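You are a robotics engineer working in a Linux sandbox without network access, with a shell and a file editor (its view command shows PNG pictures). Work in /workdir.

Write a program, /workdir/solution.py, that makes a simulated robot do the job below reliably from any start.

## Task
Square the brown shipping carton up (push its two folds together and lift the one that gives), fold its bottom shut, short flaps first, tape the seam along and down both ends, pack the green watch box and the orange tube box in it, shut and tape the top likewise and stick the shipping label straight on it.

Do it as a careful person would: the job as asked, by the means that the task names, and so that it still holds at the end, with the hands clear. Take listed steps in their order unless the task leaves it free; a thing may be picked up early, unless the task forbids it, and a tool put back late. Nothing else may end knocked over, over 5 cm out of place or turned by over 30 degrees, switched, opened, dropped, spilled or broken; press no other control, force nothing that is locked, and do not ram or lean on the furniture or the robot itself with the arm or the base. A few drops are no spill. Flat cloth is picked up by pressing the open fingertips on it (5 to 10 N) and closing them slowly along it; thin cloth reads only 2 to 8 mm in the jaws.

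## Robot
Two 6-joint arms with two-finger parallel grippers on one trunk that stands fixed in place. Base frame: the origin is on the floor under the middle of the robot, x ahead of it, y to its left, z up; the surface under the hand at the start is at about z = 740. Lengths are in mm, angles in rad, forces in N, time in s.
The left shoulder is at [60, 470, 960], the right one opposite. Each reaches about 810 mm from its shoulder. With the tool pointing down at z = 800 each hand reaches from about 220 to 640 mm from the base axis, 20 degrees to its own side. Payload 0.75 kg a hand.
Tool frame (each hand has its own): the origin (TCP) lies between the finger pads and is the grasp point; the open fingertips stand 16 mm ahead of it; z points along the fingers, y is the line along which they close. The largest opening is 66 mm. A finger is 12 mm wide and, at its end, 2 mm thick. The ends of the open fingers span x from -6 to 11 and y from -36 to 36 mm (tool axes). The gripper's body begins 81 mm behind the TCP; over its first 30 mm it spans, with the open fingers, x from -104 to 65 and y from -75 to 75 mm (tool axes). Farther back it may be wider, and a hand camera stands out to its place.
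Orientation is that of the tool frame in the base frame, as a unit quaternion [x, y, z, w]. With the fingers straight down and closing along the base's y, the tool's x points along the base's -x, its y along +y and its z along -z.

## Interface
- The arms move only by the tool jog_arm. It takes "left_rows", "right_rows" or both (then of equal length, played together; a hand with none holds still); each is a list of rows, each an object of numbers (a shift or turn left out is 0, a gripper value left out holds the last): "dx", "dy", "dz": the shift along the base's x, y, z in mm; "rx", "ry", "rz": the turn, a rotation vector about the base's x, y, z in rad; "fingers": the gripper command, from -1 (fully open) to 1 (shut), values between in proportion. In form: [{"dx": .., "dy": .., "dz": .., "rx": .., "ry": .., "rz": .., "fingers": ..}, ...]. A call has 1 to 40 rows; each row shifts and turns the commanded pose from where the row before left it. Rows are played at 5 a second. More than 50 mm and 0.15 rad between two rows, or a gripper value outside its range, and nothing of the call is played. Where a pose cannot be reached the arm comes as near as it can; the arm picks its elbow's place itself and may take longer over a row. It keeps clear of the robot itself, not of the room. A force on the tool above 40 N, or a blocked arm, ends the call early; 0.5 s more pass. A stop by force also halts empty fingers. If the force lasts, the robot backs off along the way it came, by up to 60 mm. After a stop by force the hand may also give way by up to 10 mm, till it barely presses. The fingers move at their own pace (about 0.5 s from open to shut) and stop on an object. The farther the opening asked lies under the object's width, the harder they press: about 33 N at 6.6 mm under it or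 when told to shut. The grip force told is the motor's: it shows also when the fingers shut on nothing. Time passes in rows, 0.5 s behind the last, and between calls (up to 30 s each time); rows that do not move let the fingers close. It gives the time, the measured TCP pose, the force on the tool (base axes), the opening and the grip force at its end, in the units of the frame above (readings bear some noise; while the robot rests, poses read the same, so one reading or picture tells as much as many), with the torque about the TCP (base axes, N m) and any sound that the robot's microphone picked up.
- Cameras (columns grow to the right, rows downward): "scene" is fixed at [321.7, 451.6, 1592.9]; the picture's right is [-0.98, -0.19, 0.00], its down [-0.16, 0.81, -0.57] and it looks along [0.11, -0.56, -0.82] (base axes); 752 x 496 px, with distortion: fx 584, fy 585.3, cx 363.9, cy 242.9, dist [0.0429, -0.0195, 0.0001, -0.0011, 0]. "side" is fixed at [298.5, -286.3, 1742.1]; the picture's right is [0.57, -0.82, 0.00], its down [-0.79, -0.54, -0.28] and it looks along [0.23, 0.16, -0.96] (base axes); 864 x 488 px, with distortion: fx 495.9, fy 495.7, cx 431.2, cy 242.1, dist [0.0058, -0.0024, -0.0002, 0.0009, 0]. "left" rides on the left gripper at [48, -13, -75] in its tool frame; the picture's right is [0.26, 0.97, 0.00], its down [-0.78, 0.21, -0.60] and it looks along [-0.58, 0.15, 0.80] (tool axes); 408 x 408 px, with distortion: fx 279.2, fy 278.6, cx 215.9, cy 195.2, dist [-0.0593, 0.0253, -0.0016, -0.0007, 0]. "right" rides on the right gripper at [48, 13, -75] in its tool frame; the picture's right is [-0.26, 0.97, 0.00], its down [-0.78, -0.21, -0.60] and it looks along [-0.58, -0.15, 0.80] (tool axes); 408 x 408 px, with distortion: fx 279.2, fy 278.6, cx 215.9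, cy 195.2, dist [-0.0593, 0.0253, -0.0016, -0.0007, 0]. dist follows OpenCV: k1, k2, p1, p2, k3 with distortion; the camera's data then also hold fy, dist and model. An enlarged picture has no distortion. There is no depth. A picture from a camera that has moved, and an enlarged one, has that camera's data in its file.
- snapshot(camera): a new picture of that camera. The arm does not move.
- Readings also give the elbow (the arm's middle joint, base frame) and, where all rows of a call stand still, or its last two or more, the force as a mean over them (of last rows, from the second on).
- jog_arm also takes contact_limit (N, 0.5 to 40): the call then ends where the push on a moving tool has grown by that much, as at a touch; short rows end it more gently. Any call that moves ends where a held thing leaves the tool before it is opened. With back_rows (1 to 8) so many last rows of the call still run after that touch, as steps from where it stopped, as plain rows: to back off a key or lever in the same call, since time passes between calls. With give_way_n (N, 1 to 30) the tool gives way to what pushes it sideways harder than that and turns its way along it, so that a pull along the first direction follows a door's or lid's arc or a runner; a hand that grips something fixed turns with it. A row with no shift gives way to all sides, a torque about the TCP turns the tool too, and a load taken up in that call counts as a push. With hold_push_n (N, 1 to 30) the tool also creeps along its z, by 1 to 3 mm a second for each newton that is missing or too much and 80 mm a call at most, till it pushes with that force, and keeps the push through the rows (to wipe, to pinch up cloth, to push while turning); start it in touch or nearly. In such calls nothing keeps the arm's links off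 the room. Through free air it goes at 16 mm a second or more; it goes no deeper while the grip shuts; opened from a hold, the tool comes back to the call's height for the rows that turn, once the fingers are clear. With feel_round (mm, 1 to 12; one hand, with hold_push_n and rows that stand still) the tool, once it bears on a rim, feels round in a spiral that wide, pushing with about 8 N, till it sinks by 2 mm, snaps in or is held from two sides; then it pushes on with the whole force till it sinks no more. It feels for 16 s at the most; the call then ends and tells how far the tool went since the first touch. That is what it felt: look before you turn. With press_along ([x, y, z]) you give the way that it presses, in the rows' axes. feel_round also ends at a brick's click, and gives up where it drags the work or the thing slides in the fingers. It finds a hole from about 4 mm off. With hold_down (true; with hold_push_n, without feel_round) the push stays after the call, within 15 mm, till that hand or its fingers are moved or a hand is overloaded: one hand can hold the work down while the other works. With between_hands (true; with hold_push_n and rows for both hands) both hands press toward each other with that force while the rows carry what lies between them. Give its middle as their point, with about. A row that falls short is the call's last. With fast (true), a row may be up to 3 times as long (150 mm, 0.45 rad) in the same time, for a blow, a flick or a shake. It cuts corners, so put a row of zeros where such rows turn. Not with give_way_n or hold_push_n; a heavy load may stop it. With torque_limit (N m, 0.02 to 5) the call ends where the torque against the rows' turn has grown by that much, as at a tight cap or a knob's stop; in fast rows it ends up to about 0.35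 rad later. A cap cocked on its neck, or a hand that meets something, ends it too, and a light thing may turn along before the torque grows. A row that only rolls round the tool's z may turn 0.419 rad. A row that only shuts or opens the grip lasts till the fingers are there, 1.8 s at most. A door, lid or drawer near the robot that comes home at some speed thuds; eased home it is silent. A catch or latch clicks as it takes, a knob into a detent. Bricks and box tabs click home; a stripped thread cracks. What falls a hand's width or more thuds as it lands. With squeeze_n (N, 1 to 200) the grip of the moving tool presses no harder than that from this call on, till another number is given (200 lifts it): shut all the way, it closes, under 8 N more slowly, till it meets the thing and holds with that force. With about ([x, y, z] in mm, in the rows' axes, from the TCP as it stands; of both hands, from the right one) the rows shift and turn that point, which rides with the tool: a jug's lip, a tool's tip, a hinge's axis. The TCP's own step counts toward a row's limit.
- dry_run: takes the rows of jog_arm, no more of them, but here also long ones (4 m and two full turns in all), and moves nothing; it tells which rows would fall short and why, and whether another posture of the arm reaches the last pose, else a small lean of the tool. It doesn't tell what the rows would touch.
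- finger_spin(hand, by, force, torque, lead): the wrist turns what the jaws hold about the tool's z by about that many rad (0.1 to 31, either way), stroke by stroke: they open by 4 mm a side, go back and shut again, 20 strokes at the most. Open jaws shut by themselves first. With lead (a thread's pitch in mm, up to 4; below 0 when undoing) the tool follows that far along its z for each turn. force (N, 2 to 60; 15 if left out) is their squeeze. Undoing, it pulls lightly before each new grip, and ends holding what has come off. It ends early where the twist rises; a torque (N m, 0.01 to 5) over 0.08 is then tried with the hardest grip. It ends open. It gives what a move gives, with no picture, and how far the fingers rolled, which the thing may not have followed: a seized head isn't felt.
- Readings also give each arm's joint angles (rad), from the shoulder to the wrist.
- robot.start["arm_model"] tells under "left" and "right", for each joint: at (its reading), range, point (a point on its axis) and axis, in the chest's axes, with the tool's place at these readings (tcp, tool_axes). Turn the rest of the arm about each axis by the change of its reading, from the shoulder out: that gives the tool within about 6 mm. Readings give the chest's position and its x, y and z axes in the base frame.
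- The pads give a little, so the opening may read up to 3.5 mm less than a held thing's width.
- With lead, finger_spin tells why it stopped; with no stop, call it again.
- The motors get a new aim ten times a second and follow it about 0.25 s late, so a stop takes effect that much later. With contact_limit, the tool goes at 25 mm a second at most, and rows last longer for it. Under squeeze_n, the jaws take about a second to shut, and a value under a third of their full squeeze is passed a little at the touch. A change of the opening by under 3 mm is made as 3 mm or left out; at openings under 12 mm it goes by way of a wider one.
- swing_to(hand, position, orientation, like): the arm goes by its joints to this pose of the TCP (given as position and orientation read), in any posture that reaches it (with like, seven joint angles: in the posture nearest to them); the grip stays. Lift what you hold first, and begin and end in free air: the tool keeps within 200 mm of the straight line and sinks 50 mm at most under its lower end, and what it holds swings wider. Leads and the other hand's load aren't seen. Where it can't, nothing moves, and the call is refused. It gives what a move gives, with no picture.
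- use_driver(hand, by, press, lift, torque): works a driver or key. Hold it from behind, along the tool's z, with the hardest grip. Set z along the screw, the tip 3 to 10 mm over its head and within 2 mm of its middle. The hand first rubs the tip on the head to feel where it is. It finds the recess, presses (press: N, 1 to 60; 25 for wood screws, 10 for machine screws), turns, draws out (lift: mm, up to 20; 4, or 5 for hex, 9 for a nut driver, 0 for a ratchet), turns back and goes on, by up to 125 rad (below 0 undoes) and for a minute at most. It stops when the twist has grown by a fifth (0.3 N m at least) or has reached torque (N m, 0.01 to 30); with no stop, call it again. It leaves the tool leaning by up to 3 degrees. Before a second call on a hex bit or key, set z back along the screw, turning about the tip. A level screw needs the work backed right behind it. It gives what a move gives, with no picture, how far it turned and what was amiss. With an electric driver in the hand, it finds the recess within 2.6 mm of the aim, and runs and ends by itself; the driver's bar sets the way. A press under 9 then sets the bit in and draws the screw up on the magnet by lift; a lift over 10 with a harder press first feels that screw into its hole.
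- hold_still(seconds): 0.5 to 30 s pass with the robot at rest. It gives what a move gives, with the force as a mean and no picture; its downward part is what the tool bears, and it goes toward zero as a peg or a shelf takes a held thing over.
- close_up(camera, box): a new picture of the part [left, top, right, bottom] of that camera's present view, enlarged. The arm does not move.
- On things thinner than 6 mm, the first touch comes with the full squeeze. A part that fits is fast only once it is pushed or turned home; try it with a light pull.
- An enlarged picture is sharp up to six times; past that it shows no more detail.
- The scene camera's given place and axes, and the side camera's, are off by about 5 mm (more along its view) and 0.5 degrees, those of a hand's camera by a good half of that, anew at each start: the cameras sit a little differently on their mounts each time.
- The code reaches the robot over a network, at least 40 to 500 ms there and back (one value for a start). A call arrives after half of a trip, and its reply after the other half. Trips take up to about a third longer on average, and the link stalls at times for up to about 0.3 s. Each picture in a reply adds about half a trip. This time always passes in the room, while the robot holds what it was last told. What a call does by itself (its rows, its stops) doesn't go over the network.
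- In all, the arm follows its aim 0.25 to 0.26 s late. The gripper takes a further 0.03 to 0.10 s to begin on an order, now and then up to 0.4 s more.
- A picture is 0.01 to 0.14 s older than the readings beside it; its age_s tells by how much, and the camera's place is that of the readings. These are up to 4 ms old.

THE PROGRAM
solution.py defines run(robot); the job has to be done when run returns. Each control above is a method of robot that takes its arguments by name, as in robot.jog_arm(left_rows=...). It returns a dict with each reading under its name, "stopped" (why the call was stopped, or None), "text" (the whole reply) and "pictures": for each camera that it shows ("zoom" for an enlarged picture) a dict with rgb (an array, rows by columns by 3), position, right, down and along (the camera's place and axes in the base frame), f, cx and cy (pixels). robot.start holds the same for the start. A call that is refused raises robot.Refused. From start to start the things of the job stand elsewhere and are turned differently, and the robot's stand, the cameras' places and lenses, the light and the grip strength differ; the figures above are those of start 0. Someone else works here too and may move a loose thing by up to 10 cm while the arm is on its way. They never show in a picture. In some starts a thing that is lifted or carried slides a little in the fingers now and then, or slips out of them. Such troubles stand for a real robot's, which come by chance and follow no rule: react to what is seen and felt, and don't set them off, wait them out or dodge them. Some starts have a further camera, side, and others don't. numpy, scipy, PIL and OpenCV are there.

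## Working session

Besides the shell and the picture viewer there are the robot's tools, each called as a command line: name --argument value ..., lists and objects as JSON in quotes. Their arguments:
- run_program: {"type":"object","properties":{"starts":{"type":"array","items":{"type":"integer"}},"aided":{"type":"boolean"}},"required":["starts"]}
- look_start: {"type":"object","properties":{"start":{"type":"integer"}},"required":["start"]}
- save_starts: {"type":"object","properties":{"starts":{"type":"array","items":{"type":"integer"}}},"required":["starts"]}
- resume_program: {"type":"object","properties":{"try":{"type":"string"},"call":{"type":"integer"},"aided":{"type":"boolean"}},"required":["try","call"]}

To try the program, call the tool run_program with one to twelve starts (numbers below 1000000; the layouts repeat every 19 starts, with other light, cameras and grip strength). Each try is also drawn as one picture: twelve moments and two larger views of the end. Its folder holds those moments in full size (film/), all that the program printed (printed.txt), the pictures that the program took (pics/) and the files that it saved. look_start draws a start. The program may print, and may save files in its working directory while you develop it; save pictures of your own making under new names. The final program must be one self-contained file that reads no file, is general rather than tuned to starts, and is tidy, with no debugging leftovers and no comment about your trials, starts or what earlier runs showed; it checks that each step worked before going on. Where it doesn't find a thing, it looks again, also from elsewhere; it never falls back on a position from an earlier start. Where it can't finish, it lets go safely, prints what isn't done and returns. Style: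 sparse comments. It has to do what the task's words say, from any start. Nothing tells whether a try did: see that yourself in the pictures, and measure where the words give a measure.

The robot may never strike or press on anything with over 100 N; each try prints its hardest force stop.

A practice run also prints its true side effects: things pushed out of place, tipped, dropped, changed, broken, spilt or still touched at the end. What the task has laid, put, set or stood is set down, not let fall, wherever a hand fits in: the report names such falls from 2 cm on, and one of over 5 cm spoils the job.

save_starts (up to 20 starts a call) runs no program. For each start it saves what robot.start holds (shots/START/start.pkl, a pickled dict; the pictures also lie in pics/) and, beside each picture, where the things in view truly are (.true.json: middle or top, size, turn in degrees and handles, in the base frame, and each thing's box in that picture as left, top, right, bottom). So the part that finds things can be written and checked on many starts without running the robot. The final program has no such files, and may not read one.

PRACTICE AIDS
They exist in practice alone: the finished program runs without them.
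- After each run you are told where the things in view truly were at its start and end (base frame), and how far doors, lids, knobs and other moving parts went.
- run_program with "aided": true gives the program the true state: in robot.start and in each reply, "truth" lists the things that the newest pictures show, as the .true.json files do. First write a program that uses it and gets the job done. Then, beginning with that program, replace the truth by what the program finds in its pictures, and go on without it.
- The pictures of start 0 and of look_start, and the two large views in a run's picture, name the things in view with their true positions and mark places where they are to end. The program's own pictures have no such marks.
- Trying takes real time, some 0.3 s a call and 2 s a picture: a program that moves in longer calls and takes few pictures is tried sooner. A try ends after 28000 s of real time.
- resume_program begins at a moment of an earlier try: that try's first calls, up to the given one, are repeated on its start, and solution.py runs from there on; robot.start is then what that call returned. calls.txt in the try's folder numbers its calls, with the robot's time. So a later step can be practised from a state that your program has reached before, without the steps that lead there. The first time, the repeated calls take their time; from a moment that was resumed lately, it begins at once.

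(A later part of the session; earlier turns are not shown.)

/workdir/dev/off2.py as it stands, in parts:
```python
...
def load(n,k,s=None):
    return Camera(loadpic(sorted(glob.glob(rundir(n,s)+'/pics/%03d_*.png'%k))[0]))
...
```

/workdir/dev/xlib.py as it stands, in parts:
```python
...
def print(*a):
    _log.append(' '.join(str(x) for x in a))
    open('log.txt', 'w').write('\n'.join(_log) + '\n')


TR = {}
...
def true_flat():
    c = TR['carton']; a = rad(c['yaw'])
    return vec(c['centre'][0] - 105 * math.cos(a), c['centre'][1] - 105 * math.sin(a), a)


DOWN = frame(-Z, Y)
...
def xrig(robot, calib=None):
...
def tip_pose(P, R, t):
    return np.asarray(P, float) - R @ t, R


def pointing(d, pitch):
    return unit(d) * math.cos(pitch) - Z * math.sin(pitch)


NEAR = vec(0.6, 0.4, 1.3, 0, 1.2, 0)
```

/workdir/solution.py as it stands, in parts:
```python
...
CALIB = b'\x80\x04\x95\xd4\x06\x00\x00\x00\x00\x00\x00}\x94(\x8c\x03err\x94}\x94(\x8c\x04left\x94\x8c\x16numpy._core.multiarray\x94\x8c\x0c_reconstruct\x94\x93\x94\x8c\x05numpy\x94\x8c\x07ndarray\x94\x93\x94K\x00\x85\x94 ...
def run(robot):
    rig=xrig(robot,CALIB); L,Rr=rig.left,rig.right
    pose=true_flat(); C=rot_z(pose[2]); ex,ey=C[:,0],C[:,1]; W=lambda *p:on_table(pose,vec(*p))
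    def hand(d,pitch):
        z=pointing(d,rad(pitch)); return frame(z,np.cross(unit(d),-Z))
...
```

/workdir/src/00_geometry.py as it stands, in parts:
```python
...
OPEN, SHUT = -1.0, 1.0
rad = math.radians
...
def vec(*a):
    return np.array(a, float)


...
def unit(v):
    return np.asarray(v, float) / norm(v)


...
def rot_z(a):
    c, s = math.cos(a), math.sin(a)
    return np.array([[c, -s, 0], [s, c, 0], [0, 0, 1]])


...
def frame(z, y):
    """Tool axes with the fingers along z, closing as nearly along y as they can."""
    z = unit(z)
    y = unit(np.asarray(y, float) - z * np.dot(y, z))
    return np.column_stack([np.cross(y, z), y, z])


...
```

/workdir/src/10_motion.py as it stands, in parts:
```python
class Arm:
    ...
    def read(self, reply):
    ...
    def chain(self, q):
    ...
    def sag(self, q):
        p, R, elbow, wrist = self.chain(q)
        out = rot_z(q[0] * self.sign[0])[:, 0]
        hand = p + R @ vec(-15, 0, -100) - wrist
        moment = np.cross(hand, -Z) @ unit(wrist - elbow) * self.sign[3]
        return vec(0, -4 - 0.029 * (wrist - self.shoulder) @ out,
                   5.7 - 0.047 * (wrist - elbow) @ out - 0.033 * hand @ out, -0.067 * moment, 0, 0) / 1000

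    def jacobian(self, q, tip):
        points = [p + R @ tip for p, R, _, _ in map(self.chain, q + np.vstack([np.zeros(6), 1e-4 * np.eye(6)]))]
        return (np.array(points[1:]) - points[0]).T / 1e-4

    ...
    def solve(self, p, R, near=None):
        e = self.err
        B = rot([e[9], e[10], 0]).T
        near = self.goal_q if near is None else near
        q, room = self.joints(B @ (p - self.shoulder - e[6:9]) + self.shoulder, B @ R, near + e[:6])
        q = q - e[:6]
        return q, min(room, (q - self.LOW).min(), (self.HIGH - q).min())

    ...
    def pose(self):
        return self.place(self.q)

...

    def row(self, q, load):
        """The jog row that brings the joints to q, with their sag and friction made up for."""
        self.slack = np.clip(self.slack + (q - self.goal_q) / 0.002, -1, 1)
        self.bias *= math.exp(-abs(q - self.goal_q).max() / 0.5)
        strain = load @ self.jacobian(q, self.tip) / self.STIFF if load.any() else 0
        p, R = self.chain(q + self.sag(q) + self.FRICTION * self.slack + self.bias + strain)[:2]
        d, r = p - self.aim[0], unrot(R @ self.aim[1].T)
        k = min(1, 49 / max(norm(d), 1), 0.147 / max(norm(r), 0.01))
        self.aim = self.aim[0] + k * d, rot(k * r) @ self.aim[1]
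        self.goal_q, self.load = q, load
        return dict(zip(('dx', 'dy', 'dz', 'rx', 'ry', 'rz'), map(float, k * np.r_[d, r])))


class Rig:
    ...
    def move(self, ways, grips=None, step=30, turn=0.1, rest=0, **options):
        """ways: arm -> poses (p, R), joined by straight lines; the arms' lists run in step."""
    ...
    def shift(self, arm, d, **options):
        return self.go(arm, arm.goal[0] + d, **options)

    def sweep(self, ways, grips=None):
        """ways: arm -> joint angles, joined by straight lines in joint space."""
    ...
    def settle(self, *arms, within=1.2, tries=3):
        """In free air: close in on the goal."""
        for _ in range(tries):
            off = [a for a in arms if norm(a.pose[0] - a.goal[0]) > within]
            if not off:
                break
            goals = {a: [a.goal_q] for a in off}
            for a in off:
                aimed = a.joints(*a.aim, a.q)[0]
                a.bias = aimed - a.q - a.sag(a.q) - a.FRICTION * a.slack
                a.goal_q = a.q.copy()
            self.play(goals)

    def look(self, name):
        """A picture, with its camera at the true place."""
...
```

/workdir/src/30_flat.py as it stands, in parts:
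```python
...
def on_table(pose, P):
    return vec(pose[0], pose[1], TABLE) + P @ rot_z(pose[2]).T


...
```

```bash
cd /workdir; cat src/20_body.py src/30_flat.py; cat dev/xlib.py dev/exp.py dev/mk.sh dev/lg dev/mont.py dev/off2.py
```

```text
def corners(x, y, z):
    return np.array([(a, b, c) for a in x for b in y for c in z], float)


def hand_parts(arm, opening=None):
    """The hand as convex parts, each given by its corners in the tool frame."""
    half = (arm.opening if opening is None else opening) / 2
    side = 1 if arm.name == 'left' else -1
    finger = np.vstack([corners((-6, 6), (0, 2), (16,)), corners((-22, 22), (0, 32), (-32,)),
                        corners((-32, 32), (0, 38), (-81,))]) + half * Y
    return [finger, finger * (1, -1, 1), corners((-35, 35), (-75, 75), (-130, -70)),
            corners((35, 66), (-13 * side - 16, -13 * side + 16), (-98, -66)),
            corners((-120, -35), (-30, 30), (-145, -85)), corners((-35, 35), (-40, 40), (-225, -130))]


def arm_parts(arm, q=None):
    """The whole arm as convex parts in the base frame."""
    q = arm.q if q is None else q
    p, R = arm.place(q)
    elbow, wrist = arm.chain(q + arm.err[:6])[2:]
    ball = np.vstack([np.eye(3), -np.eye(3), corners(*[(-0.58, 0.58)] * 3)])
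    links = [(arm.shoulder, 75, elbow, 75), (elbow, 60, wrist, 50)]
    return [p + c @ R.T for c in hand_parts(arm)] + [np.vstack([a + r * ball, b + s * ball]) for a, r, b, s in links]


def paint(cam, parts, margin=0):
    """The pixels that these convex parts cover."""
    mask = np.zeros(cam.rgb.shape[:2], np.uint8)
    for P in parts:
        depth = (P - cam.pos) @ cam.R[:, 2] - 12
        if depth.max() > 0:
            A, B, a, b = P[depth > 0], P[depth <= 0], depth[depth > 0], depth[depth <= 0]
            t = (a[:, None] / (a[:, None] - b))[..., None]
            P = np.vstack([A, (A[:, None] + t * (B - A[:, None])).reshape(-1, 3)])
            c = (P - cam.pos) @ cam.R
            uv = c[:, :2] / c[:, 2:] * np.diag(cam.K)[:2] + cam.K[:2, 2]
            cv2.fillConvexPoly(mask, cv2.convexHull(np.round(uv).astype(np.int32)), 1)
    return cv2.dilate(mask, np.ones((2 * margin + 1,) * 2)) > 0


LONG, SHORT, HEIGHT, FLAP, CARD = 210.0, 150.0, 106.0, 76.0, 3.5
SPAN = LONG + SHORT


def warmth(cam, blur=0.7):
    rgb = cam.rgb.astype(np.float32)
    return cv2.GaussianBlur(rgb[..., 0] - rgb[..., 2], (0, 0), blur)


def sample(image, uv, order=1):
    return map_coordinates(image, [uv[..., 1], uv[..., 0]], order=order)


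def flat_outline():
    """Points on the flat carton's edges and their inward normals. x runs from the low fold to the raised one."""
    edges = [((0, -49), (0, 49), (1, 0)), ((SPAN, -53), (SPAN, 53), (-1, 0))]
    for s in (1, -1):
        edges += [((3, 129 * s), (147, 129 * s), (0, -s)), ((153, 129 * s), (357, 129 * s), (0, -s)),
                  ((3, 56 * s), (3, 125 * s), (1, 0)), ((357, 56 * s), (357, 129 * s), (-1, 0)),
                  ((147, 56 * s), (147, 125 * s), (-1, 0)), ((153, 56 * s), (153, 125 * s), (1, 0))]
    rows = []
    for a, b, n in edges:
        for x, y in np.linspace(a, b, int(math.dist(a, b) / 7) + 2)[1:-1]:
            rows.append([x, y, CARD if x < SHORT and abs(y) > 128 else min(12.2, 7 + x * 5.2 / SHORT), *n, 0])
    return np.array(rows)[:, :3], np.array(rows)[:, 3:]


def on_table(pose, P):
    return vec(pose[0], pose[1], TABLE) + P @ rot_z(pose[2]).T


def find_steps(cam, image, free, P, inward, along, reach, least=12):
    """Where the picture steps up across each model edge point: pixels, normals, and which were found."""
    u = cam.project(P)
    t = cam.project(P + along) - u
    t /= np.linalg.norm(t, axis=1, keepdims=True) + 1e-9
    n = np.c_[-t[:, 1], t[:, 0]]
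    n *= np.sign(((cam.project(P + inward) - u) * n).sum(1))[:, None]
    s = np.arange(-reach - 1, reach + 1.1, 0.5)
    line = u[:, None] + s[:, None] * n[:, None]
    f = sum(sample(image, line + k * t[:, None]) for k in (-1, 0, 1)) / 3
    ok = sample(free, line, 0) > 0
    g = (f[:, 4:] - f[:, :-4]) * (ok[:, 4:] & ok[:, :-4])
    i, r = np.clip(g.argmax(1), 1, g.shape[1] - 2), np.arange(len(u))
    a, b, c = g[r, i - 1], g[r, i], g[r, i + 1]
    d = s[2:-2][i] + 0.5 * np.clip(0.5 * (a - c) / np.minimum(a - 2 * b + c, -1e-6), -1, 1)
    return u + d[:, None] * n, n, (b > least) & (a > 0) & (c > 0) & ok[:, len(s) // 2]


def free_view(rig, cam, margin=5):
    own = [arm for arm in rig.arms.values() if norm(arm.pose[0] - cam.pos) < 120]
    free = ~paint(cam, [P for arm in rig.arms.values() for P in arm_parts(arm)[:2 if arm in own else None]], margin)
    free[:2] = free[-2:] = free[:, :2] = free[:, -2:] = False
    return free.astype(np.uint8)


def match_flat(cam, free, pose, wide):
    """Fits the flat carton's outline in one picture, up to wide pixels from where it is expected."""
    E, N = flat_outline()
    P, N = on_table(pose, E), N @ rot_z(pose[2]).T
    image, soft = warmth(cam), warmth(cam, 1.5)
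    u, inner, outer = cam.project(P), cam.project(P + 3 * N), cam.project(P - 3 * N)
    middle = cam.K[:2, 2]
    shifts = corners(*[np.arange(-wide, wide + 1, 3)] * 2, (0,))[:, None, :2]
    best = -1, None
    for a in np.radians(np.arange(-8, 9, 2)) * min(1, wide / 30):
        def turned(uv):
            return (uv - middle) @ rot_z(a)[:2, :2].T + middle + shifts
        A, B = turned(inner), turned(outer)
        score = (np.clip(sample(soft, A, 0) - sample(soft, B, 0), -10, 30) * sample(free, A, 0) * sample(free, B, 0)).sum(1)
        if score.max() > best[0]:
            best = score.max(), turned(u)[score.argmax()]

    def moved(x):
        return cam.at(cam.pos + x[:3], rot(x[3:] / 300) @ cam.R)

    if best[1] is None or cam.inside(u).sum() < 30:
        return None
    seen = cam.inside(u)
    x = least_squares(lambda x: np.r_[(moved(x).project(P[seen]) - best[1][seen]).ravel(), 2 * x[:3]], np.zeros(6)).x
    for reach in (8, 6, 4, 3, 2):
        q, n, good = find_steps(moved(x), image, free, P, N, np.cross(N, Z), reach)
        if good.sum() < 40:
            return None
        x = least_squares(lambda x: np.r_[((moved(x).project(P[good]) - q[good]) * n[good]).sum(1), 0.02 * x],
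                          x, loss='cauchy', f_scale=0.6).x
    good &= abs(((moved(x).project(P) - q) * n).sum(1)) < 1.2
    if good.sum() < max(40, 0.55 * (sample(free, moved(x).project(P), 0) > 0).sum()):
        return None
    return E[good], q[good], n[good]


def hand_clear(arm, q, floor=TABLE + 125, far=650):
    p, R = arm.place(q)
    P = p + np.vstack(hand_parts(arm, 66)) @ R.T
    return P[:, 2].min() > floor and P[:, 0].min() > 175 and (P[:, 0] - 0.5 * (P[:, 2] - floor)).max() < far


def way_clear(arm, q0, q1, **limits):
    return all(hand_clear(arm, q0 + (q1 - q0) * t, **limits) for t in np.linspace(0, 1, 14)[1:])


ERR_SPREAD = np.r_[[rad(3.5)] * 6, [5.0] * 3, [rad(0.4)] * 2, [2.0] * 3, [rad(0.3)] * 3]


def choose_views(arm, target, count, rng):
    """Postures whose camera looks at target and which together tell most about the arm's errors."""
    views = []
    for _ in range(4000):
        along = rot_z(rng.uniform(-math.pi, math.pi)) @ rot_y(rng.uniform(0, 0.85)) @ -Z
        C = frame(along, rng.normal(size=3))
        R = C @ arm.mount[1].T
        p = target - rng.uniform(290, 380) * (along - 0.12 * C[:, 1]) - R @ arm.mount[0]
        q, room = arm.solve(p, R, vec(0.8, 0.3, 1.2, 0, 1.2, 0))
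        if room > 0.02 and q[4] > 0.4 and abs(q[3]) < 1.5 and hand_clear(arm, q, TABLE + 145, 630):
            p0, R0 = arm.camera(q)
            moves = [arm.camera(q, arm.err + 0.01 * d) for d in np.diag(ERR_SPREAD)]
            J = np.array([np.r_[p1 - p0, 300 * unrot(R1 @ R0.T)] for p1, R1 in moves]).T / 0.01
            views.append((q, J.T @ J))
            if len(views) > 120:
                break
    chosen, known = [], np.eye(17)
    while views and len(chosen) < count:
        q, gain = views.pop(int(np.argmax([np.linalg.slogdet(known + g)[1] for _, g in views])))
        chosen.append(q)
        known = known + gain
    return chosen


def adjust(rig, pose, sights, pull=0.0):
    """Fits the arms' and cameras' errors and the carton's pose to all edge points; gives the misfit of each picture."""
    names = list(rig.fixed)
    spread = np.r_[ERR_SPREAD, ERR_SPREAD, np.tile([4, 4, 4, rad(0.4), rad(0.4), rad(0.4)], len(names)), 100, 100, 1]
    if pull:
        spread[-3:] = pull, pull, pull / 100

    def misfits(x):
        x, out = x * spread, []
        for name, cam, (E, q, n) in sights:
            if name in HANDS:
                k = 17 * HANDS.index(name)
                cam = cam.at(*rig.arms[name].camera(cam.q, x[k:k + 17]))
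            else:
                k = 34 + 6 * names.index(name)
                cam = rig.corrected(name, cam, x[k:k + 6])
            out.append(((cam.project(on_table(pose + x[-3:], E)) - q) * n).sum(1))
        return out

    x = np.r_[rig.left.err, rig.right.err, np.ravel([rig.fixed_err[n] for n in names]), 0, 0, 0] / spread
    for loss in ('linear', 'soft_l1'):
        x = least_squares(lambda x: np.r_[np.concatenate(misfits(x)), x * 1.0], x, loss=loss, f_scale=1.0, max_nfev=12).x
    out, x = misfits(x), x * spread
    rig.left.err, rig.right.err = x[:17], x[17:34]
    rig.fixed_err = dict(zip(names, x[34:-3].reshape(-1, 6)))
    return pose + x[-3:], [float(np.sqrt(np.mean(e ** 2))) for e in out]


import pickle, time
np.set_printoptions(precision=1, suppress=True, linewidth=200)
_log = []


def print(*a):
    _log.append(' '.join(str(x) for x in a))
    open('log.txt', 'w').write('\n'.join(_log) + '\n')


TR = {}
_heard = Rig.heard


def heard(self, r):
    for t in (r.get('truth') or []):
        TR[t['name'].replace('brown shipping ', '')] = t
    if 'left_position' in r:
        self.last = r
        self.calls = getattr(self, 'calls', 0) + 1
        extra = [l for l in r['text'].split('\n') if not l.startswith(('left_', 'right_', 'chest', 'time_s', 'left joints', 'right joints', 'truth'))]
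        if extra and self.calls > 1:
            print('  NOTE', ' / '.join(extra)[:260])
    return _heard(self, r)


Rig.heard = heard


def show(rig, arm, tag=''):
    p, R = arm.pose
    print(tag, arm.name[0], 't=%.0f' % rig.last['time_s'], p, 'lag', arm.goal[0] - p, 'a%.1f' % np.degrees(norm(unrot(R @ arm.goal[1].T))), 'F', arm.force, 'op', arm.opening)


def state(tag=''):
    s = ' '.join('%s=%.0f' % (''.join(w[0] for w in n.split()[1:]), t['now']) for n, t in sorted(TR.items()) if 'now' in t)
    c = TR.get('carton', {})
    print(tag, '|', c.get('centre'), c.get('yaw'), c.get('tilt'), s)


def true_flat():
    c = TR['carton']; a = rad(c['yaw'])
    return vec(c['centre'][0] - 105 * math.cos(a), c['centre'][1] - 105 * math.sin(a), a)


DOWN = frame(-Z, Y)
PARK = {'left': vec(330, 430, 1050), 'right': vec(330, -560, 1080)}


def park(rig, *arms):
    rig.sweep({a: [a.solve(PARK[a.name], DOWN, vec(0, 0, 1.5, 0, 1.5, 0))[0]] for a in arms})


def xcalibrate(rig):
    pose = true_flat(); rng = np.random.default_rng(1); sights = []
    park(rig, rig.left, rig.right)
    for n in list(rig.fixed):
        cam = rig.look(n); m = match_flat(cam, free_view(rig, cam), pose, 9)
        print(n, m and len(m[0]))
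        if m: sights.append((n, cam, m))
    for arm in (rig.left, rig.right):
        views = choose_views(arm, on_table(pose, vec(180, 0, 0)), 6, rng)
        home = arm.goal_q
        while views:
            q = views.pop(int(np.argmin([abs(v - arm.goal_q).sum() for v in views])))
            rig.sweep({arm: [q] if way_clear(arm, arm.goal_q, q) else [home, q]})
            cam = rig.look(arm.name); m = match_flat(cam, free_view(rig, cam), pose, 48)
            show(rig, arm, m and len(m[0]))
            if m: sights.append((arm.name, cam, m))
        park(rig, arm)
    pose, mis = adjust(rig, pose, sights, 0.1)
    print(pose, np.round(mis, 2).tolist())
    for a in (rig.left, rig.right):
        print(np.degrees(a.err[:6]), a.err[6:9], np.degrees(a.err[9:11]), a.err[11:14], np.degrees(a.err[14:]))
    print(rig.fixed_err)
    for a in (rig.left, rig.right): a.goal_q = a.goal_q
    pickle.dump(dict(err={h: a.err for h, a in rig.arms.items()}, mount={h: a.mount for h, a in rig.arms.items()}, fixed_err=rig.fixed_err, fixed={n: dict(c.__dict__, rgb=None, shape=c.rgb.shape) for n, c in rig.fixed.items()}), open('calib.pkl', 'wb'))
    return pose


def xrig(robot, calib=None):
    rig = Rig(robot); rig.heard(robot.start)
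    if calib:
        d = pickle.loads(calib)
        for h, a in rig.arms.items():
            a.err, a.mount = d['err'][h], d['mount'][h]
        rig.fixed_err = d['fixed_err']
        for n, c in d['fixed'].items():
            cam = Camera.__new__(Camera); cam.__dict__.update(c); cam.rgb = np.zeros(c['shape'], np.uint8); rig.fixed[n] = cam
    return rig


JL = []


def jlog(rig, arm):
    """commanded-minus-read joint angles against the joint torques that the wrench reading implies"""
    qa = arm.joints(*arm.aim, arm.q)[0]
    R0 = arm.chain(arm.q)[1]
    Jw = np.array([unrot(arm.chain(arm.q + 1e-4 * e)[1] @ R0.T) for e in np.eye(6)]).T / 1e-4
    tau = arm.force @ arm.jacobian(arm.q, np.zeros(3)) / 1000 + np.array(rig.last[arm.name + '_torque']) @ Jw
    JL.append((arm.name, qa - arm.q - arm.sag(arm.q), tau, arm.q))
    pickle.dump(JL, open('jl.pkl', 'wb'))


def ang(n):
    return TR['carton ' + n]['now']


def tip_pose(P, R, t):
    return np.asarray(P, float) - R @ t, R


def pointing(d, pitch):
    return unit(d) * math.cos(pitch) - Z * math.sin(pitch)


NEAR = vec(0.6, 0.4, 1.3, 0, 1.2, 0)
def run(robot):
    rig=xrig(robot,CALIB); L,Rr=rig.left,rig.right
    pose=true_flat(); C=rot_z(pose[2]); ex,ey=C[:,0],C[:,1]; W=lambda *p:on_table(pose,vec(*p))
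    def hand(d,pitch):
        z=pointing(d,rad(pitch)); return frame(z,np.cross(unit(d),-Z))
    RL=hand(rot_z(0.4)@ex,50); tL=vec(0,0,16); tR=vec(-6,0,16)
    L.tip,Rr.tip=tL,tR
    pl=lambda *p:tip_pose(W(*p),RL,tL); pr=lambda *p,pitch=70:tip_pose(W(*p),hand(ey,pitch),tR)
    def tips(tag):
        print(tag,'L',(L.pose[0]+L.pose[1]@tL-W(0,0,0))@C,'R',(Rr.pose[0]+Rr.pose[1]@tR-W(0,0,0))@C,'F',L.force,Rr.force,'lbf',ang('left bottom flap'),'fbf',ang('front bottom flap'),'lw',ang('left wall'),TR['carton']['centre'],TR['carton']['yaw'],TR['carton']['tilt'])
    rig.sweep({L:[L.solve(*pl(62,12,130),NEAR)[0]],Rr:[Rr.solve(*pr(125,-135,130),NEAR)[0]]},{L:OPEN,Rr:SHUT}); print(L.q,Rr.q)
    rig.move({L:[pl(62,12,20)],Rr:[pr(125,-135,8.5)]}); rig.settle(L,Rr)
    rig.move({L:[pl(62,12,13)],Rr:[pr(125,-134,8.5)]},loads={L:-14*Z}); tips('ready')
    rig.move({Rr:[pr(125,-118,8.5)]},step=6); tips('in')
    for a in (10,20,30,45,60,75,90):
        rig.move({Rr:[pr(125,-49-68*math.cos(rad(a)),8.5+min(72*math.sin(rad(a)),60),pitch=70-a*0.25)]},step=8); tips(a)
    rig.move({Rr:[pr(125,-130,90)]}); tips('back')
    rig.move({L:[pl(62,12,60)]},loads={L:0*Z}); rig.look('scene'); tips('rest')
    pose=true_flat(); C=rot_z(pose[2]); ex,ey=C[:,0],C[:,1]
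    RL=hand(rot_z(0.75)@ex,45)
    RB=hand(-ex,71); pb=lambda *p:tip_pose(W(*p),RB,tR)
    rig.move({L:[pl(-10,-140,110),pl(20,-140,25),pl(60,-116,12)],Rr:[pr(200,-130,120),pb(372,-20,100),pb(372,-20,10),pb(372,-20,5)]},{L:SHUT}); rig.settle(L,Rr); tips('placed')
    rig.move({L:[pl(60,-116,6)]},loads={L:-10*Z}); tips('pressed'); rig.look('scene')
    arc=lambda a,r:pb(210+r*math.cos(rad(a)),-20,2+r*math.sin(rad(a)))
    for a in (1.5,5,10,15,20,30,40):
        rig.move({Rr:[arc(a,143)]},step=8); tips('B %d'%a)
    rig.look('scene')
    rig.move({L:[pl(60,-116,10),pl(30,-150,25)]},loads={L:0*Z}); tips('left off')
    rig.look('scene')
#!/bin/bash
# mk.sh [start whose stored calibration is embedded]
cd /workdir; cat src/[0-8]*.py dev/xlib.py > solution.py
if [ -n "$1" ]; then python3 -c "print('CALIB =', repr(open('/workdir/v/calib$1.pkl','rb').read()))" >> solution.py; fi
cat dev/exp.py >> solution.py; python3 -m py_compile solution.py
#!/bin/bash
d=$(ls -d /workdir/runs/${1}* | tail -1); cat $d/log.txt; tail -12 $d/printed.txt
#!/usr/bin/env python3
import sys,glob,os
from PIL import Image, ImageDraw
# mont.py cols width pattern...
cols=int(sys.argv[1]); W=int(sys.argv[2])
run=sorted(glob.glob('/workdir/runs/*'))[-1]
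fs=[]
for p in sys.argv[3:]:
    if p.startswith('@'):
        run=sorted(glob.glob('/workdir/runs/'+p[1:]+'*'))[-1]; continue
    fs+=sorted(glob.glob(p if p.startswith('/') else run+'/'+(p if '/' in p else 'pics/'+p)+('' if p.endswith(('png','jpg')) else '*.png')))
ims=[]
for f in fs:
    a=Image.open(f).convert('RGB'); h=int(W*0.66) if os.environ.get('SQ') is None else W
    s=min(W/a.size[0],h/a.size[1]); a=a.resize((int(a.size[0]*s),int(a.size[1]*s)),Image.LANCZOS)
    if os.environ.get('G'): a=a.point(lambda v:int(255*(v/255)**float(os.environ['G'])))
    ImageDraw.Draw(a).text((3,3),os.path.basename(f)[:-4],fill=(0,255,255)); ims.append(a)
rows=(len(ims)+cols-1)//cols
im=Image.new('RGB',(W*cols,h*rows))
for k,a in enumerate(ims): im.paste(a,((k%cols)*W,(k//cols)*h))
im.save('/workdir/v/a.png'); print(len(ims),im.size)
import json,glob,pickle,sys,os
exec(''.join(open(f).read() for f in sorted(glob.glob('/workdir/src/[0-8]*.py'))))
from PIL import Image
np.set_printoptions(precision=1, suppress=True, linewidth=200)
def rundir(n=None,s=None):
    return sorted(glob.glob('/workdir/runs/'+('' if n is None else '%03d'%n)+'*'+('' if s is None else 'start%d'%s)))[-1]
def loadpic(path):
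    d=json.load(open(path[:-4]+'.json')); d['rgb']=np.array(Image.open(path).convert('RGB')); return d
def load(n,k,s=None):
    return Camera(loadpic(sorted(glob.glob(rundir(n,s)+'/pics/%03d_*.png'%k))[0]))
def rect(cam,o,ex,ey,xr,yr,s=3,grid=20,g=0.7):
    xs=np.arange(xr[0],xr[1],1/s); ys=np.arange(yr[1],yr[0],-1/s)
    P=np.asarray(o,float)+xs[None,:,None]*np.asarray(ex,float)+ys[:,None,None]*np.asarray(ey,float)
    uv=cam.project(P).astype(np.float32)
    im=cv2.remap(cam.rgb,uv[...,0],uv[...,1],cv2.INTER_LINEAR)
    im=(255*(im/255.)**g).astype(np.uint8)
    if grid:
        o2=im.copy()
        for x in range(int(np.ceil(xr[0]/grid)*grid),int(xr[1]),grid):
            c=int((x-xr[0])*s); cv2.line(o2,(c,0),(c,im.shape[0]),(0,255,255),1); cv2.putText(im,str(x),(c+1,10),0,0.33,(0,0,255))
        for y in range(int(np.ceil(yr[0]/grid)*grid),int(yr[1]),grid):
            c=int((yr[1]-y)*s); cv2.line(o2,(0,c),(im.shape[1],c),(0,255,255),1); cv2.putText(im,str(y),(1,c-2),0,0.33,(0,0,255))
        im=cv2.addWeighted(im,0.75,o2,0.25,0)
    return im
def save(im,n='a'): Image.fromarray(im).save('/workdir/v/%s.png'%n)
def tile(ims,cols,W,H=None):
    H=H or int(W*0.66); out=np.zeros((H*((len(ims)+cols-1)//cols),W*cols,3),np.uint8)
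    for k,a in enumerate(ims):
        s=min(W/a.shape[1],H/a.shape[0]); a=cv2.resize(a,(int(a.shape[1]*s),int(a.shape[0]*s)),interpolation=cv2.INTER_AREA)
        out[(k//cols)*H:(k//cols)*H+a.shape[0],(k%cols)*W:(k%cols)*W+a.shape[1]]=a
    return out
def outline(im,mask,col=(0,255,255)):
    im=np.ascontiguousarray(im); cv2.drawContours(im,cv2.findContours(mask.astype(np.uint8),cv2.RETR_LIST,cv2.CHAIN_APPROX_NONE)[0],-1,col,1); return im
def start(s): return pickle.load(open('/workdir/shots/%d/start.pkl'%s,'rb'))
def truth(s):
    T={}
    for f in glob.glob('/workdir/shots/%d/pics/*.true.json'%s):
        for t in json.load(open(f))['things']: T[t['name'].replace('brown shipping ','')]=t
    return T
class Stub:
    def __init__(self,s): self.start=start(s)
```

View /workdir/start0/pics/000_scene.png

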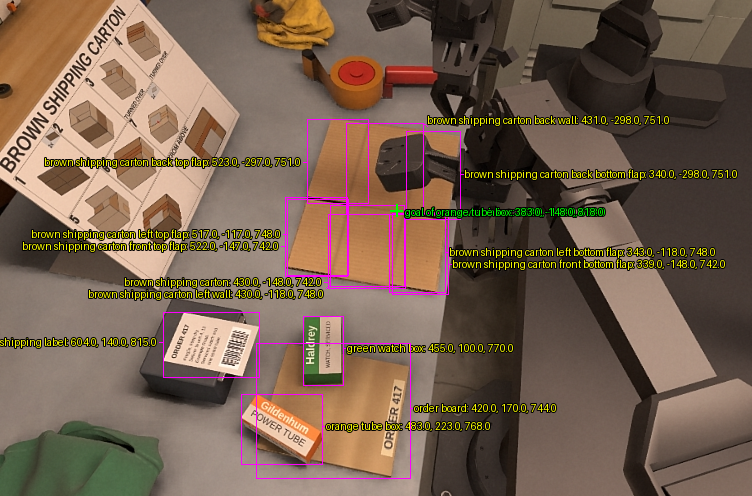

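View /workdir/start0/pics/000_side.png

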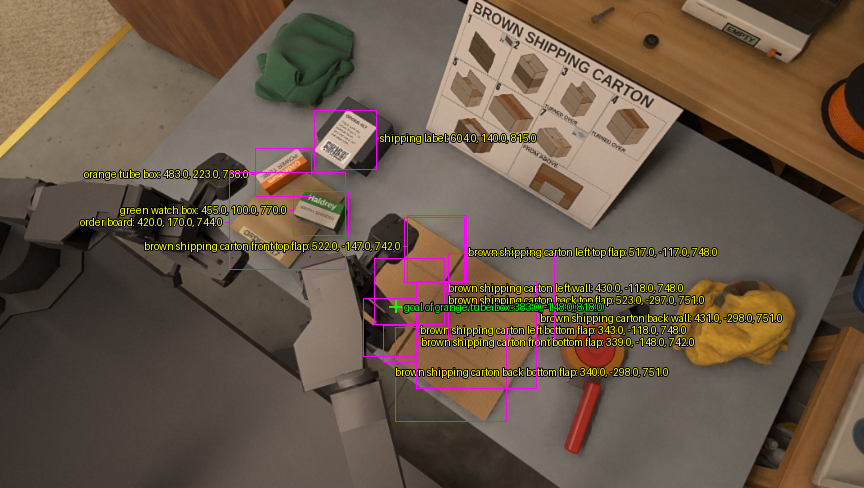

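```bash
cd /workdir; ls runs; nproc; free -g; cat shots/0/pics/000_scene.true.json | head -c 6000; dev/lg 014; dev/lg 020
```

```text
002_start17
003_start0
004_start0
005_start0
006_start0
007_start0
008_start12
009_start12
010_start12
010_start3
011_start0
012_start0
013_start0
014_start0
015_start0
016_start0
017_start0
018_start0
019_start0
020_start0
2
               total        used        free      shared  buff/cache   available
Mem:               3           0           3           0           0           3
Swap:              0           0           0
{"time_s": 0.0, "things": [{"name": "brown shipping carton", "centre": [430.0, -148.0, 742.0], "size": [210.0, 106.0, 4.0], "yaw": -90.0, "tilt": 0, "foot_top_z": [740.0, 743.0], "box": [328, 214, 405, 288]}, {"name": "green watch box", "centre": [455.0, 100.0, 770.0], "size": [90.0, 55.0, 42.0], "yaw": -77.0, "tilt": 0, "foot_top_z": [749.0, 791.0], "box": [303, 316, 343, 385]}, {"name": "brown shipping carton inside", "top": [383.0, -148.0, 818.0], "size": [198.0, 138.0], "yaw": -90.0}, {"name": "orange tube box", "centre": [483.0, 223.0, 768.0], "size": [105.0, 38.0, 38.0], "yaw": 162.0, "tilt": 0, "foot_top_z": [749.0, 787.0], "box": [241, 394, 322, 464]}, {"name": "shipping label", "centre": [604.0, 140.0, 815.0], "size": [76.0, 114.0, 0.0], "yaw": -90.0, "tilt": 0, "foot_top_z": [814.0, 816.0], "box": [163, 312, 259, 377]}, {"name": "brown shipping carton left bottom flap", "centre": [343.0, -118.0, 748.0], "handles": [[313.0, -142.0, 749.0]], "moves": "turns", "axis": [0.01, -1.0, 0.03], "pivot": [381.0, -118.0, 748.0], "now": 0.0, "shut_open": [90.0, 0.0], "box": [389, 214, 445, 292]}, {"name": "brown shipping carton front bottom flap", "centre": [339.0, -148.0, 742.0], "handles": [[309.0, -115.0, 742.0]],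 "moves": "turns", "axis": [-0.01, 1.0, 0.0], "pivot": [377.0, -148.0, 742.0], "now": 0.0, "shut_open": [90.0, 0.0], "box": [392, 213, 448, 294]}, {"name": "brown shipping carton left wall", "centre": [430.0, -118.0, 748.0], "moves": "turns", "axis": [-1.0, -0.01, 0.0], "pivot": [431.0, -193.0, 749.0], "now": 2.0, "shut_open": [90.0, 0.0], "box": [330, 205, 404, 286]}, {"name": "brown shipping carton back bottom flap", "centre": [340.0, -298.0, 751.0], "handles": [[310.0, -332.0, 751.0]], "moves": "turns", "axis": [0.01, -1.0, 0.0], "pivot": [378.0, -298.0, 751.0], "now": 0.0, "shut_open": [90.0, 0.0], "box": [406, 131, 460, 219]}, {"name": "order board", "centre": [420.0, 170.0, 744.0], "size": [160.0, 190.0, 9.0], "yaw": -90.0, "tilt": 0, "foot_top_z": [740.0, 749.0], "box": [256, 343, 410, 478]}, {"name": "brown shipping carton back wall", "centre": [431.0, -298.0, 751.0], "moves": "turns", "axis": [-1.0, -0.01, 0.0], "pivot": [432.0, -403.0, 749.0], "now": 178.0, "shut_open": [90.0, 0.0], "box": [346, 123, 423, 214]}, {"name": "brown shipping carton left top flap", "centre": [517.0, -117.0, 748.0], "handles": [[547.0, -117.0, 748.0]], "moves": "turns", "axis": [-0.01, 1.0, -0.03], "pivot": [479.0, -117.0, 748.0], "now": 0.0, "shut_open": [90.0, 0.0], "box": [287, 199, 348, 275]}, {"name": "brown shipping carton front top flap", "centre": [522.0, -147.0, 742.0], "handles": [[551.0, -147.0, 742.0]], "moves": "turns", "axis": [0.01, -1.0, 0.0], "pivot": [483.0, -147.0, 742.0], "now": 0.0, "shut_open": [90.0, 0.0], "box": [285, 197, 347, 276]}, {"name": "brown shipping carton back top flap", "centre": [523.0, -297.0, 751.0], "handles": [[552.0, -297.0, 751.0]], "moves": "turns", "axis": [-0.01, 1.0, 0.0], "pivot": [484.0, -297.0, 751.0], "now": 0.0, "shut_open": [90.0, 0.0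], "box": [307, 119, 368, 203]}]}[-0.  1.  0.] [ 6.  2. 16.] [ 6.  0. 16.]
[0.9 0.6 1.5 0.  0.3 1.5] [ 0.2  0.2  1.9 -0.   1.   1.6]
ready tipL [-0.6 10.9  2.3] tipR [  0.1 -10.    3.1] F [ 1.7 -2.7 -2.3] [ 0.2  0.4 -2.6] lw 2.0 0
down tipL [-1.7 11.6 -1.2] tipR [ 2.4 -9.8  3.1] F [-0.8  1.8  3.7] [-2.5 -0.1  1.6] lw 2.0 0
touch tipL [ 0.6  7.9 -1.3] tipR [ 1.9 -5.   2. ] F [-4.1  7.9  5.4] [-3.8 -0.4  1.8] lw 2.0 0
F 3 tipL [ 0.7  6.9 -1.4] tipR [ 1.5 -3.4  2.2] F [-4.  11.2  5.4] [-2.6 -8.4 -0.2] lw 2.0 0
F 6 tipL [ 1.3  6.  -1.3] tipR [ 2.8 -3.2  2.3] F [-4.3 17.9  7.4] [ -0.8 -13.8   3. ] lw 2.0 0
F 9 tipL [ 2.5  6.3 -1.5] tipR [ 4.5 -2.7  2.2] F [-3.5 23.3  6.5] [ -3.6 -21.2   3.1] lw 2.0 0
up tipL [ 3.2  7.1 -2. ] tipR [ 4.9 -2.3  6.2] F [-2.9 23.3  7.6] [  2.6 -21.1  -2.7] lw 2.0 1
F 12 tipL [ 5.   7.7 -1.7] tipR [ 5.2 -1.2  7.8] F [-2.3 26.3  6.9] [  3.2 -27.9  -2.5] lw 2.0 1
  NOTE stops so far: 1 / stopped in row 1 (right hand): the arm was blocked (hand on something outside); the commanded pose is now the measured one
up tipL [ 6.4  7.1 -1.3] tipR [ 5.8 -1.5 11.7] F [ 1.5 -2.4  1. ] [-0.1 -0.5  1.7] lw 2.0 0
  NOTE stops so far: 1
F 15 tipL [-73.7 -50.6   5.9] tipR [-6.  71.1 15.3] F [-1.4  1.6  0.3] [-1.5  0.  -0.1] lw 2.0 0
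  NOTE stops so far: 1
up tipL [-66.3 -48.4   7.5] tipR [-7.9 71.7 15.3] F [-0.5  1.5  1.3] [-0.7  0.1 -1.4] lw 2.0 0
  NOTE stops so far: 1
up tipL [-66.3 -48.4   7.5] tipR [-9.1 72.1 17.2] F [-0.1  1.5  0.5] [ 0.6  0.2 -2.1] lw 2.0 0
  NOTE stops so far: 1
up tipL [-66.3 -48.4   7.5] tipR [-9.6 72.9 22.2] F [-0.3  1.8 -0.1] [-0.3  0.3 -2.6] lw 2.0 0
 | [402.0, -194.0, 742.0] -71.0 0 bbf=0 btf=0 bw=178 fbf=0 ftf=0 lbf=0 ltf=0 lw=2
[ 0.9  0.9  1.   0.3  0.7 -0.4] [ 1.1  0.1  2.1 -0.4  0.8  1.3]
ready L [60.7 10.5 14. ] R [ 124.7 -133.     9.9] F [-5.5  7.3 11.3] [-1.4 -2.3  1.4] lbf 0.0 fbf 0.0 lw 2.0 [430.0, -148.0, 742.0] -90.0 0
in L [60.7 10.6 14. ] R [ 122.4 -121.     8.3] F [-3.9  4.9 10.2] [-4.4 -3.1  1. ] lbf -0.2 fbf 0.0 lw 2.0 [430.0, -148.0, 742.0] -90.0 0
10 L [60.2 11.1 14. ] R [ 122.  -119.6   17.6] F [-2.1  2.6  8.2] [-0.7  3.5 -4.5] lbf -7.4 fbf 0.0 lw 2.0 [431.0, -148.0, 742.0] -89.0 0
20 L [60.3 11.5 14.1] R [ 122.  -117.6   28.5] F [-2.   0.4  8.5] [-0.9  3.9 -5.7] lbf -15.2 fbf 0.0 lw 2.0 [431.0, -148.0, 742.0] -89.0 0
30 L [60.4 11.9 14. ] R [ 123.4 -107.5   43.6] F [-1.4  2.3  9.5] [ 1.3  3.5 -2.8] lbf 0.3 fbf -0.0 lw 2.0 [432.0, -148.0, 742.0] -89.0 0
45 L [60.4 11.9 14. ] R [124.6 -95.9  58. ] F [-2.7  2.7 10. ] [ 2.1  3.1 -2.1] lbf 0.3 fbf -0.0 lw 2.0 [432.0, -148.0, 742.0] -89.0 0
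60 L [60.5 11.9 14. ] R [125.  -83.4  66.8] F [-2.5  3.4 11. ] [ 0.  -0.9 -1.9] lbf 0.3 fbf -0.0 lw 2.0 [432.0, -148.0, 742.0] -89.0 0
75 L [60.5 11.9 14. ] R [125.  -69.4  66.9] F [-2.6  2.1 10.4] [-2.1 -2.7  2.2] lbf 0.3 fbf -0.0 lw 2.0 [432.0, -148.0, 742.0] -89.0 0
90 L [60.5 12.  14. ] R [125.3 -50.8  65.8] F [-2.3  4.1 10.4] [-1.8 -3.3  2. ] lbf 0.3 fbf -0.0 lw 2.0 [432.0, -148.0, 742.0] -89.0 0
back L [60.5 12.  14. ] R [ 127.7 -130.8   84.9] F [-2.2  3.4 11.8] [-0.4  0.5 -2.5] lbf 0.3 fbf -0.0 lw 2.0 [432.0, -148.0, 742.0] -89.0 0
rest L [58.8 11.4 57. ] R [ 127.2 -131.7   85. ] F [ 3.9 -5.6 -3.1] [ 0.5  0.  -1.8] lbf 0.3 fbf 0.0 lw 2.0 [432.0, -147.0, 742.0] -89.0 0
placed L [  60.1 -115.2   10.9] R [371.9 -21.3   4.7] F [ 0.2 -3.7 -4.5] [-10.   -1.2  11.3] lbf 0.4 fbf -0.0 lw 2.0 [441.0, -153.0, 742.0] -89.0 0
pressed L [  60.6 -117.     6.1] R [371.9 -21.1   4.7] F [-4.   5.8 10.7] [-7.7 -0.9 10.3] lbf 0.4 fbf -0.0 lw 2.0 [443.0, -154.0, 742.0] -90.0 0
B 1 L [  60.6 -117.1    6.1] R [353.7 -19.3   5. ] F [-5.1 11.4 13. ] [ 0.3  0.1 -1.4] lbf 0.4 fbf -0.0 lw 2.0 [444.0, -145.0, 742.0] -91.0 0
B 5 L [  60.7 -117.1    6.1] R [353.  -19.1  11.9] F [-4.4  9.4 12.1] [ 1.  -1.  -3.2] lbf 0.4 fbf -0.0 lw 2.0 [444.0, -144.0, 742.0] -91.0 0
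B 10 L [  60.7 -117.1    6.1] R [350.8 -20.   22.5] F [-4.5  8.9 12.1] [ 2.1 -1.7 -3.5] lbf 0.4 fbf -0.0 lw 2.0 [444.0, -144.0, 742.0] -91.0 0
B 15 L [  60.7 -117.1    6.1] R [349.2 -19.3  35.6] F [-5.4  9.5 12.4] [ 1.  -0.3 -2.7] lbf 0.4 fbf -0.0 lw 2.0 [444.0, -144.0, 742.0] -91.0 0
B 20 L [  60.8 -117.     6.1] R [345.5 -18.1  48.9] F [-5.1  8.5 11.4] [ 1.3 -0.6 -2.5] lbf 0.4 fbf -0.0 lw 2.0 [444.0, -144.0, 742.0] -91.0 0
B 30 L [  60.8 -117.     6.1] R [333.9 -19.   70.5] F [-5.4  9.8 12.5] [-0.8 -0.6 -2.6] lbf 0.4 fbf -0.0 lw 2.0 [444.0, -144.0, 742.0] -91.0 0
B 40 L [  60.9 -117.     6.1] R [318.4 -20.1  91. ] F [-4.9 10.  12.4] [ 0.  -0.6 -3.4] lbf 0.4 fbf -0.0 lw 2.0 [444.0, -144.0, 742.0] -91.0 0
left off L [  25.1 -140.    21.7] R [318.3 -20.   91.5] F [ 4.7 -6.2 -4.1] [ 0.3  0.  -3.6] lbf 0.4 fbf -0.0 lw 2.0 [444.0, -144.0, 742.0] -91.0 0
```

```bash
cd /workdir
python3 - <<'E'
import re
p='/workdir/src/10_motion.py'; s=open(p).read()
s=s.replace("""        strain = load @ self.jacobian(q, self.tip) / self.STIFF if load.any() else 0
        p, R = self.chain(q + self.sag(q) + self.FRICTION * self.slack + self.bias + strain)[:2]
""","""        p, R = self.chain(q + self.lead(q, load) + self.bias)[:2]
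""")
s=s.replace("""    def row(self, q, load):""","""    def lead(self, q, load):
        strain = load @ self.jacobian(q, self.tip) / self.STIFF if load.any() else 0
        return self.sag(q) + self.FRICTION * self.slack + strain

    def row(self, q, load):""")
s=s.replace("a.bias = aimed - a.q - a.sag(a.q) - a.FRICTION * a.slack","a.bias = aimed - a.q - a.lead(a.q, a.load)")
open(p,'w').write(s)
E
cat >> dev/xlib.py <<'E'


def chisel(d, pitch, flip=1):
    """closing axis in the vertical plane"""
    return frame(pointing(d, rad(pitch)), flip * pointing(d, rad(pitch - 90)))


def fork(d, pitch, flip=1):
    """closing axis level; flip=1: hand camera underneath"""
    return frame(pointing(d, rad(pitch)), flip * np.cross(Z, unit(d)))


def angs():
    return ' '.join('%s=%.0f' % (''.join(w[0] for w in n.split()[1:]), t['now']) for n, t in sorted(TR.items()) if 'now' in t and (abs(t['now']) > 0.5 and 'back wall' not in n))
E
cat > dev/exp.py <<'E'
def run(robot):
    rig=xrig(robot,CALIB); L,Rr=rig.left,rig.right
    S={}
    def setf(pose):
        S['pose']=pose; C=rot_z(pose[2]); return C,C[:,0],C[:,1]
    C,ex,ey=setf(true_flat()); W=lambda *p:on_table(S['pose'],vec(*p))
    def tips(tag):
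        C=rot_z(S['pose'][2]); c=TR['carton']
        print(tag,'L',(L.pose[0]+L.pose[1]@L.tip-W(0,0,0))@C,'R',(Rr.pose[0]+Rr.pose[1]@Rr.tip-W(0,0,0))@C,'F',L.force,Rr.force,angs(),c['centre'],c['yaw'],c['tilt'])
    L.tip=vec(0,0,16); Rr.tip=vec(0,0,16)
    RD=fork(ey,90)
    pd=lambda *p:tip_pose(W(*p),RD,Rr.tip)
    rig.sweep({Rr:[Rr.solve(*pd(170,0,120),NEAR)[0]],L:[L.solve(vec(400,150,1000),DOWN,NEAR)[0]]},{Rr:OPEN,L:OPEN})
    rig.move({Rr:[pd(170,0,20)]}); rig.settle(Rr)
    rig.move({Rr:[pd(170,0,12)]},loads={Rr:-8*Z}); tips('press')
    rig.move({Rr:[pd(170,20,12)]},step=8); tips('drag20')
    rig.move({Rr:[pd(170,45,12)]},step=8); tips('drag45')
    rig.move({Rr:[pd(150,45,12)]},step=8); tips('drag-20')
    p,R=Rr.pose; rig.move({Rr:[(p+5*Z,R)]},loads={Rr:0*Z},step=2); rig.move({Rr:[pd(200,0,120)]}); tips('up')
    C,ex,ey=setf(true_flat())
    RL=fork(rot_z(0.4)@ex,48); pl=lambda *p:tip_pose(W(*p),RL,L.tip)
    RC=chisel(ey,55); Rr.tip=vec(0,-33,16); pr=lambda *p:tip_pose(W(*p),RC,Rr.tip)
    rig.sweep({L:[L.solve(*pl(100,12,130),NEAR)[0]],Rr:[Rr.solve(*pr(235,-138,130),NEAR)[0]]}); print(L.q,Rr.q)
    rig.move({L:[pl(100,12,20)],Rr:[pr(235,-138,4.5)]}); rig.settle(L,Rr)
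    rig.move({L:[pl(100,12,14)],Rr:[pr(235,-137,4.5)]},loads={L:-14*Z}); tips('ready')
    rig.move({Rr:[pr(235,-123,4.5)]},step=5); tips('in')
    for a,r in ((6,69),(15,66),(30,60),(50,55),(80,52),(112,52)):
        rig.move({Rr:[pr(235,-53-r*math.cos(rad(a)),8.7+r*math.sin(rad(a)))]},step=8); tips(a)
    rig.move({Rr:[pr(235,-80,80),pr(235,-110,110)]}); tips('back')
    rig.move({L:[pl(100,12,60)]},loads={L:0*Z}); rig.look('scene'); tips('rest')
    C,ex,ey=setf(true_flat())
    RP=fork(rot_z(0.3)@ey,42); Rr.tip=vec(6,0,16); pp=lambda *p:tip_pose(W(*p),RP,Rr.tip)
    RA=chisel(rot_z(0.25)@ex,42); L.tip=vec(0,-33,16); pa=lambda *p:tip_pose(W(*p),RA,L.tip)
    rig.move({Rr:[pp(305,-125,110),pp(305,-106,16)],L:[pa(0,-25,110),pa(-12,-25,30)]}); rig.settle(Rr)
    rig.move({Rr:[pp(305,-106,4)],L:[pa(-12,-25,3)]},loads={Rr:-9*Z},step=6); rig.settle(L); tips('pinned'); rig.look('scene')
    rig.move({L:[pa(6,-25,3)]},step=5); tips('under')
    for a,r,s in ((5,202,0),(12,198,0),(25,192,10),(45,186,50),(70,184,110),(90,184,160),(105,184,190),(120,184,220)):
        t=rad(a); x=210-r*math.cos(t)-3.5*math.sin(t); z=3.5+r*math.sin(t)-3.5*math.cos(t)
        try:
            rig.move({L:[pa(x-s,-25,z)],Rr:[pp(305-s,-106,4)]},step=10); tips('A %d'%a)
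        except Trouble as e: print(e); break
        if a in (45,120): rig.look('scene')
    rig.move({L:[pa(x-s-90,-25,z+25),pa(x-s-160,-25,z+40)]},step=15); tips('released')
    p,R=Rr.pose; rig.move({Rr:[(p+5*Z,R)]},loads={Rr:0*Z},step=2); rig.shift(Rr,-30*ey+20*Z); tips('end'); rig.look('scene')
E
dev/mk.sh 0
```

```text
(no output)
```

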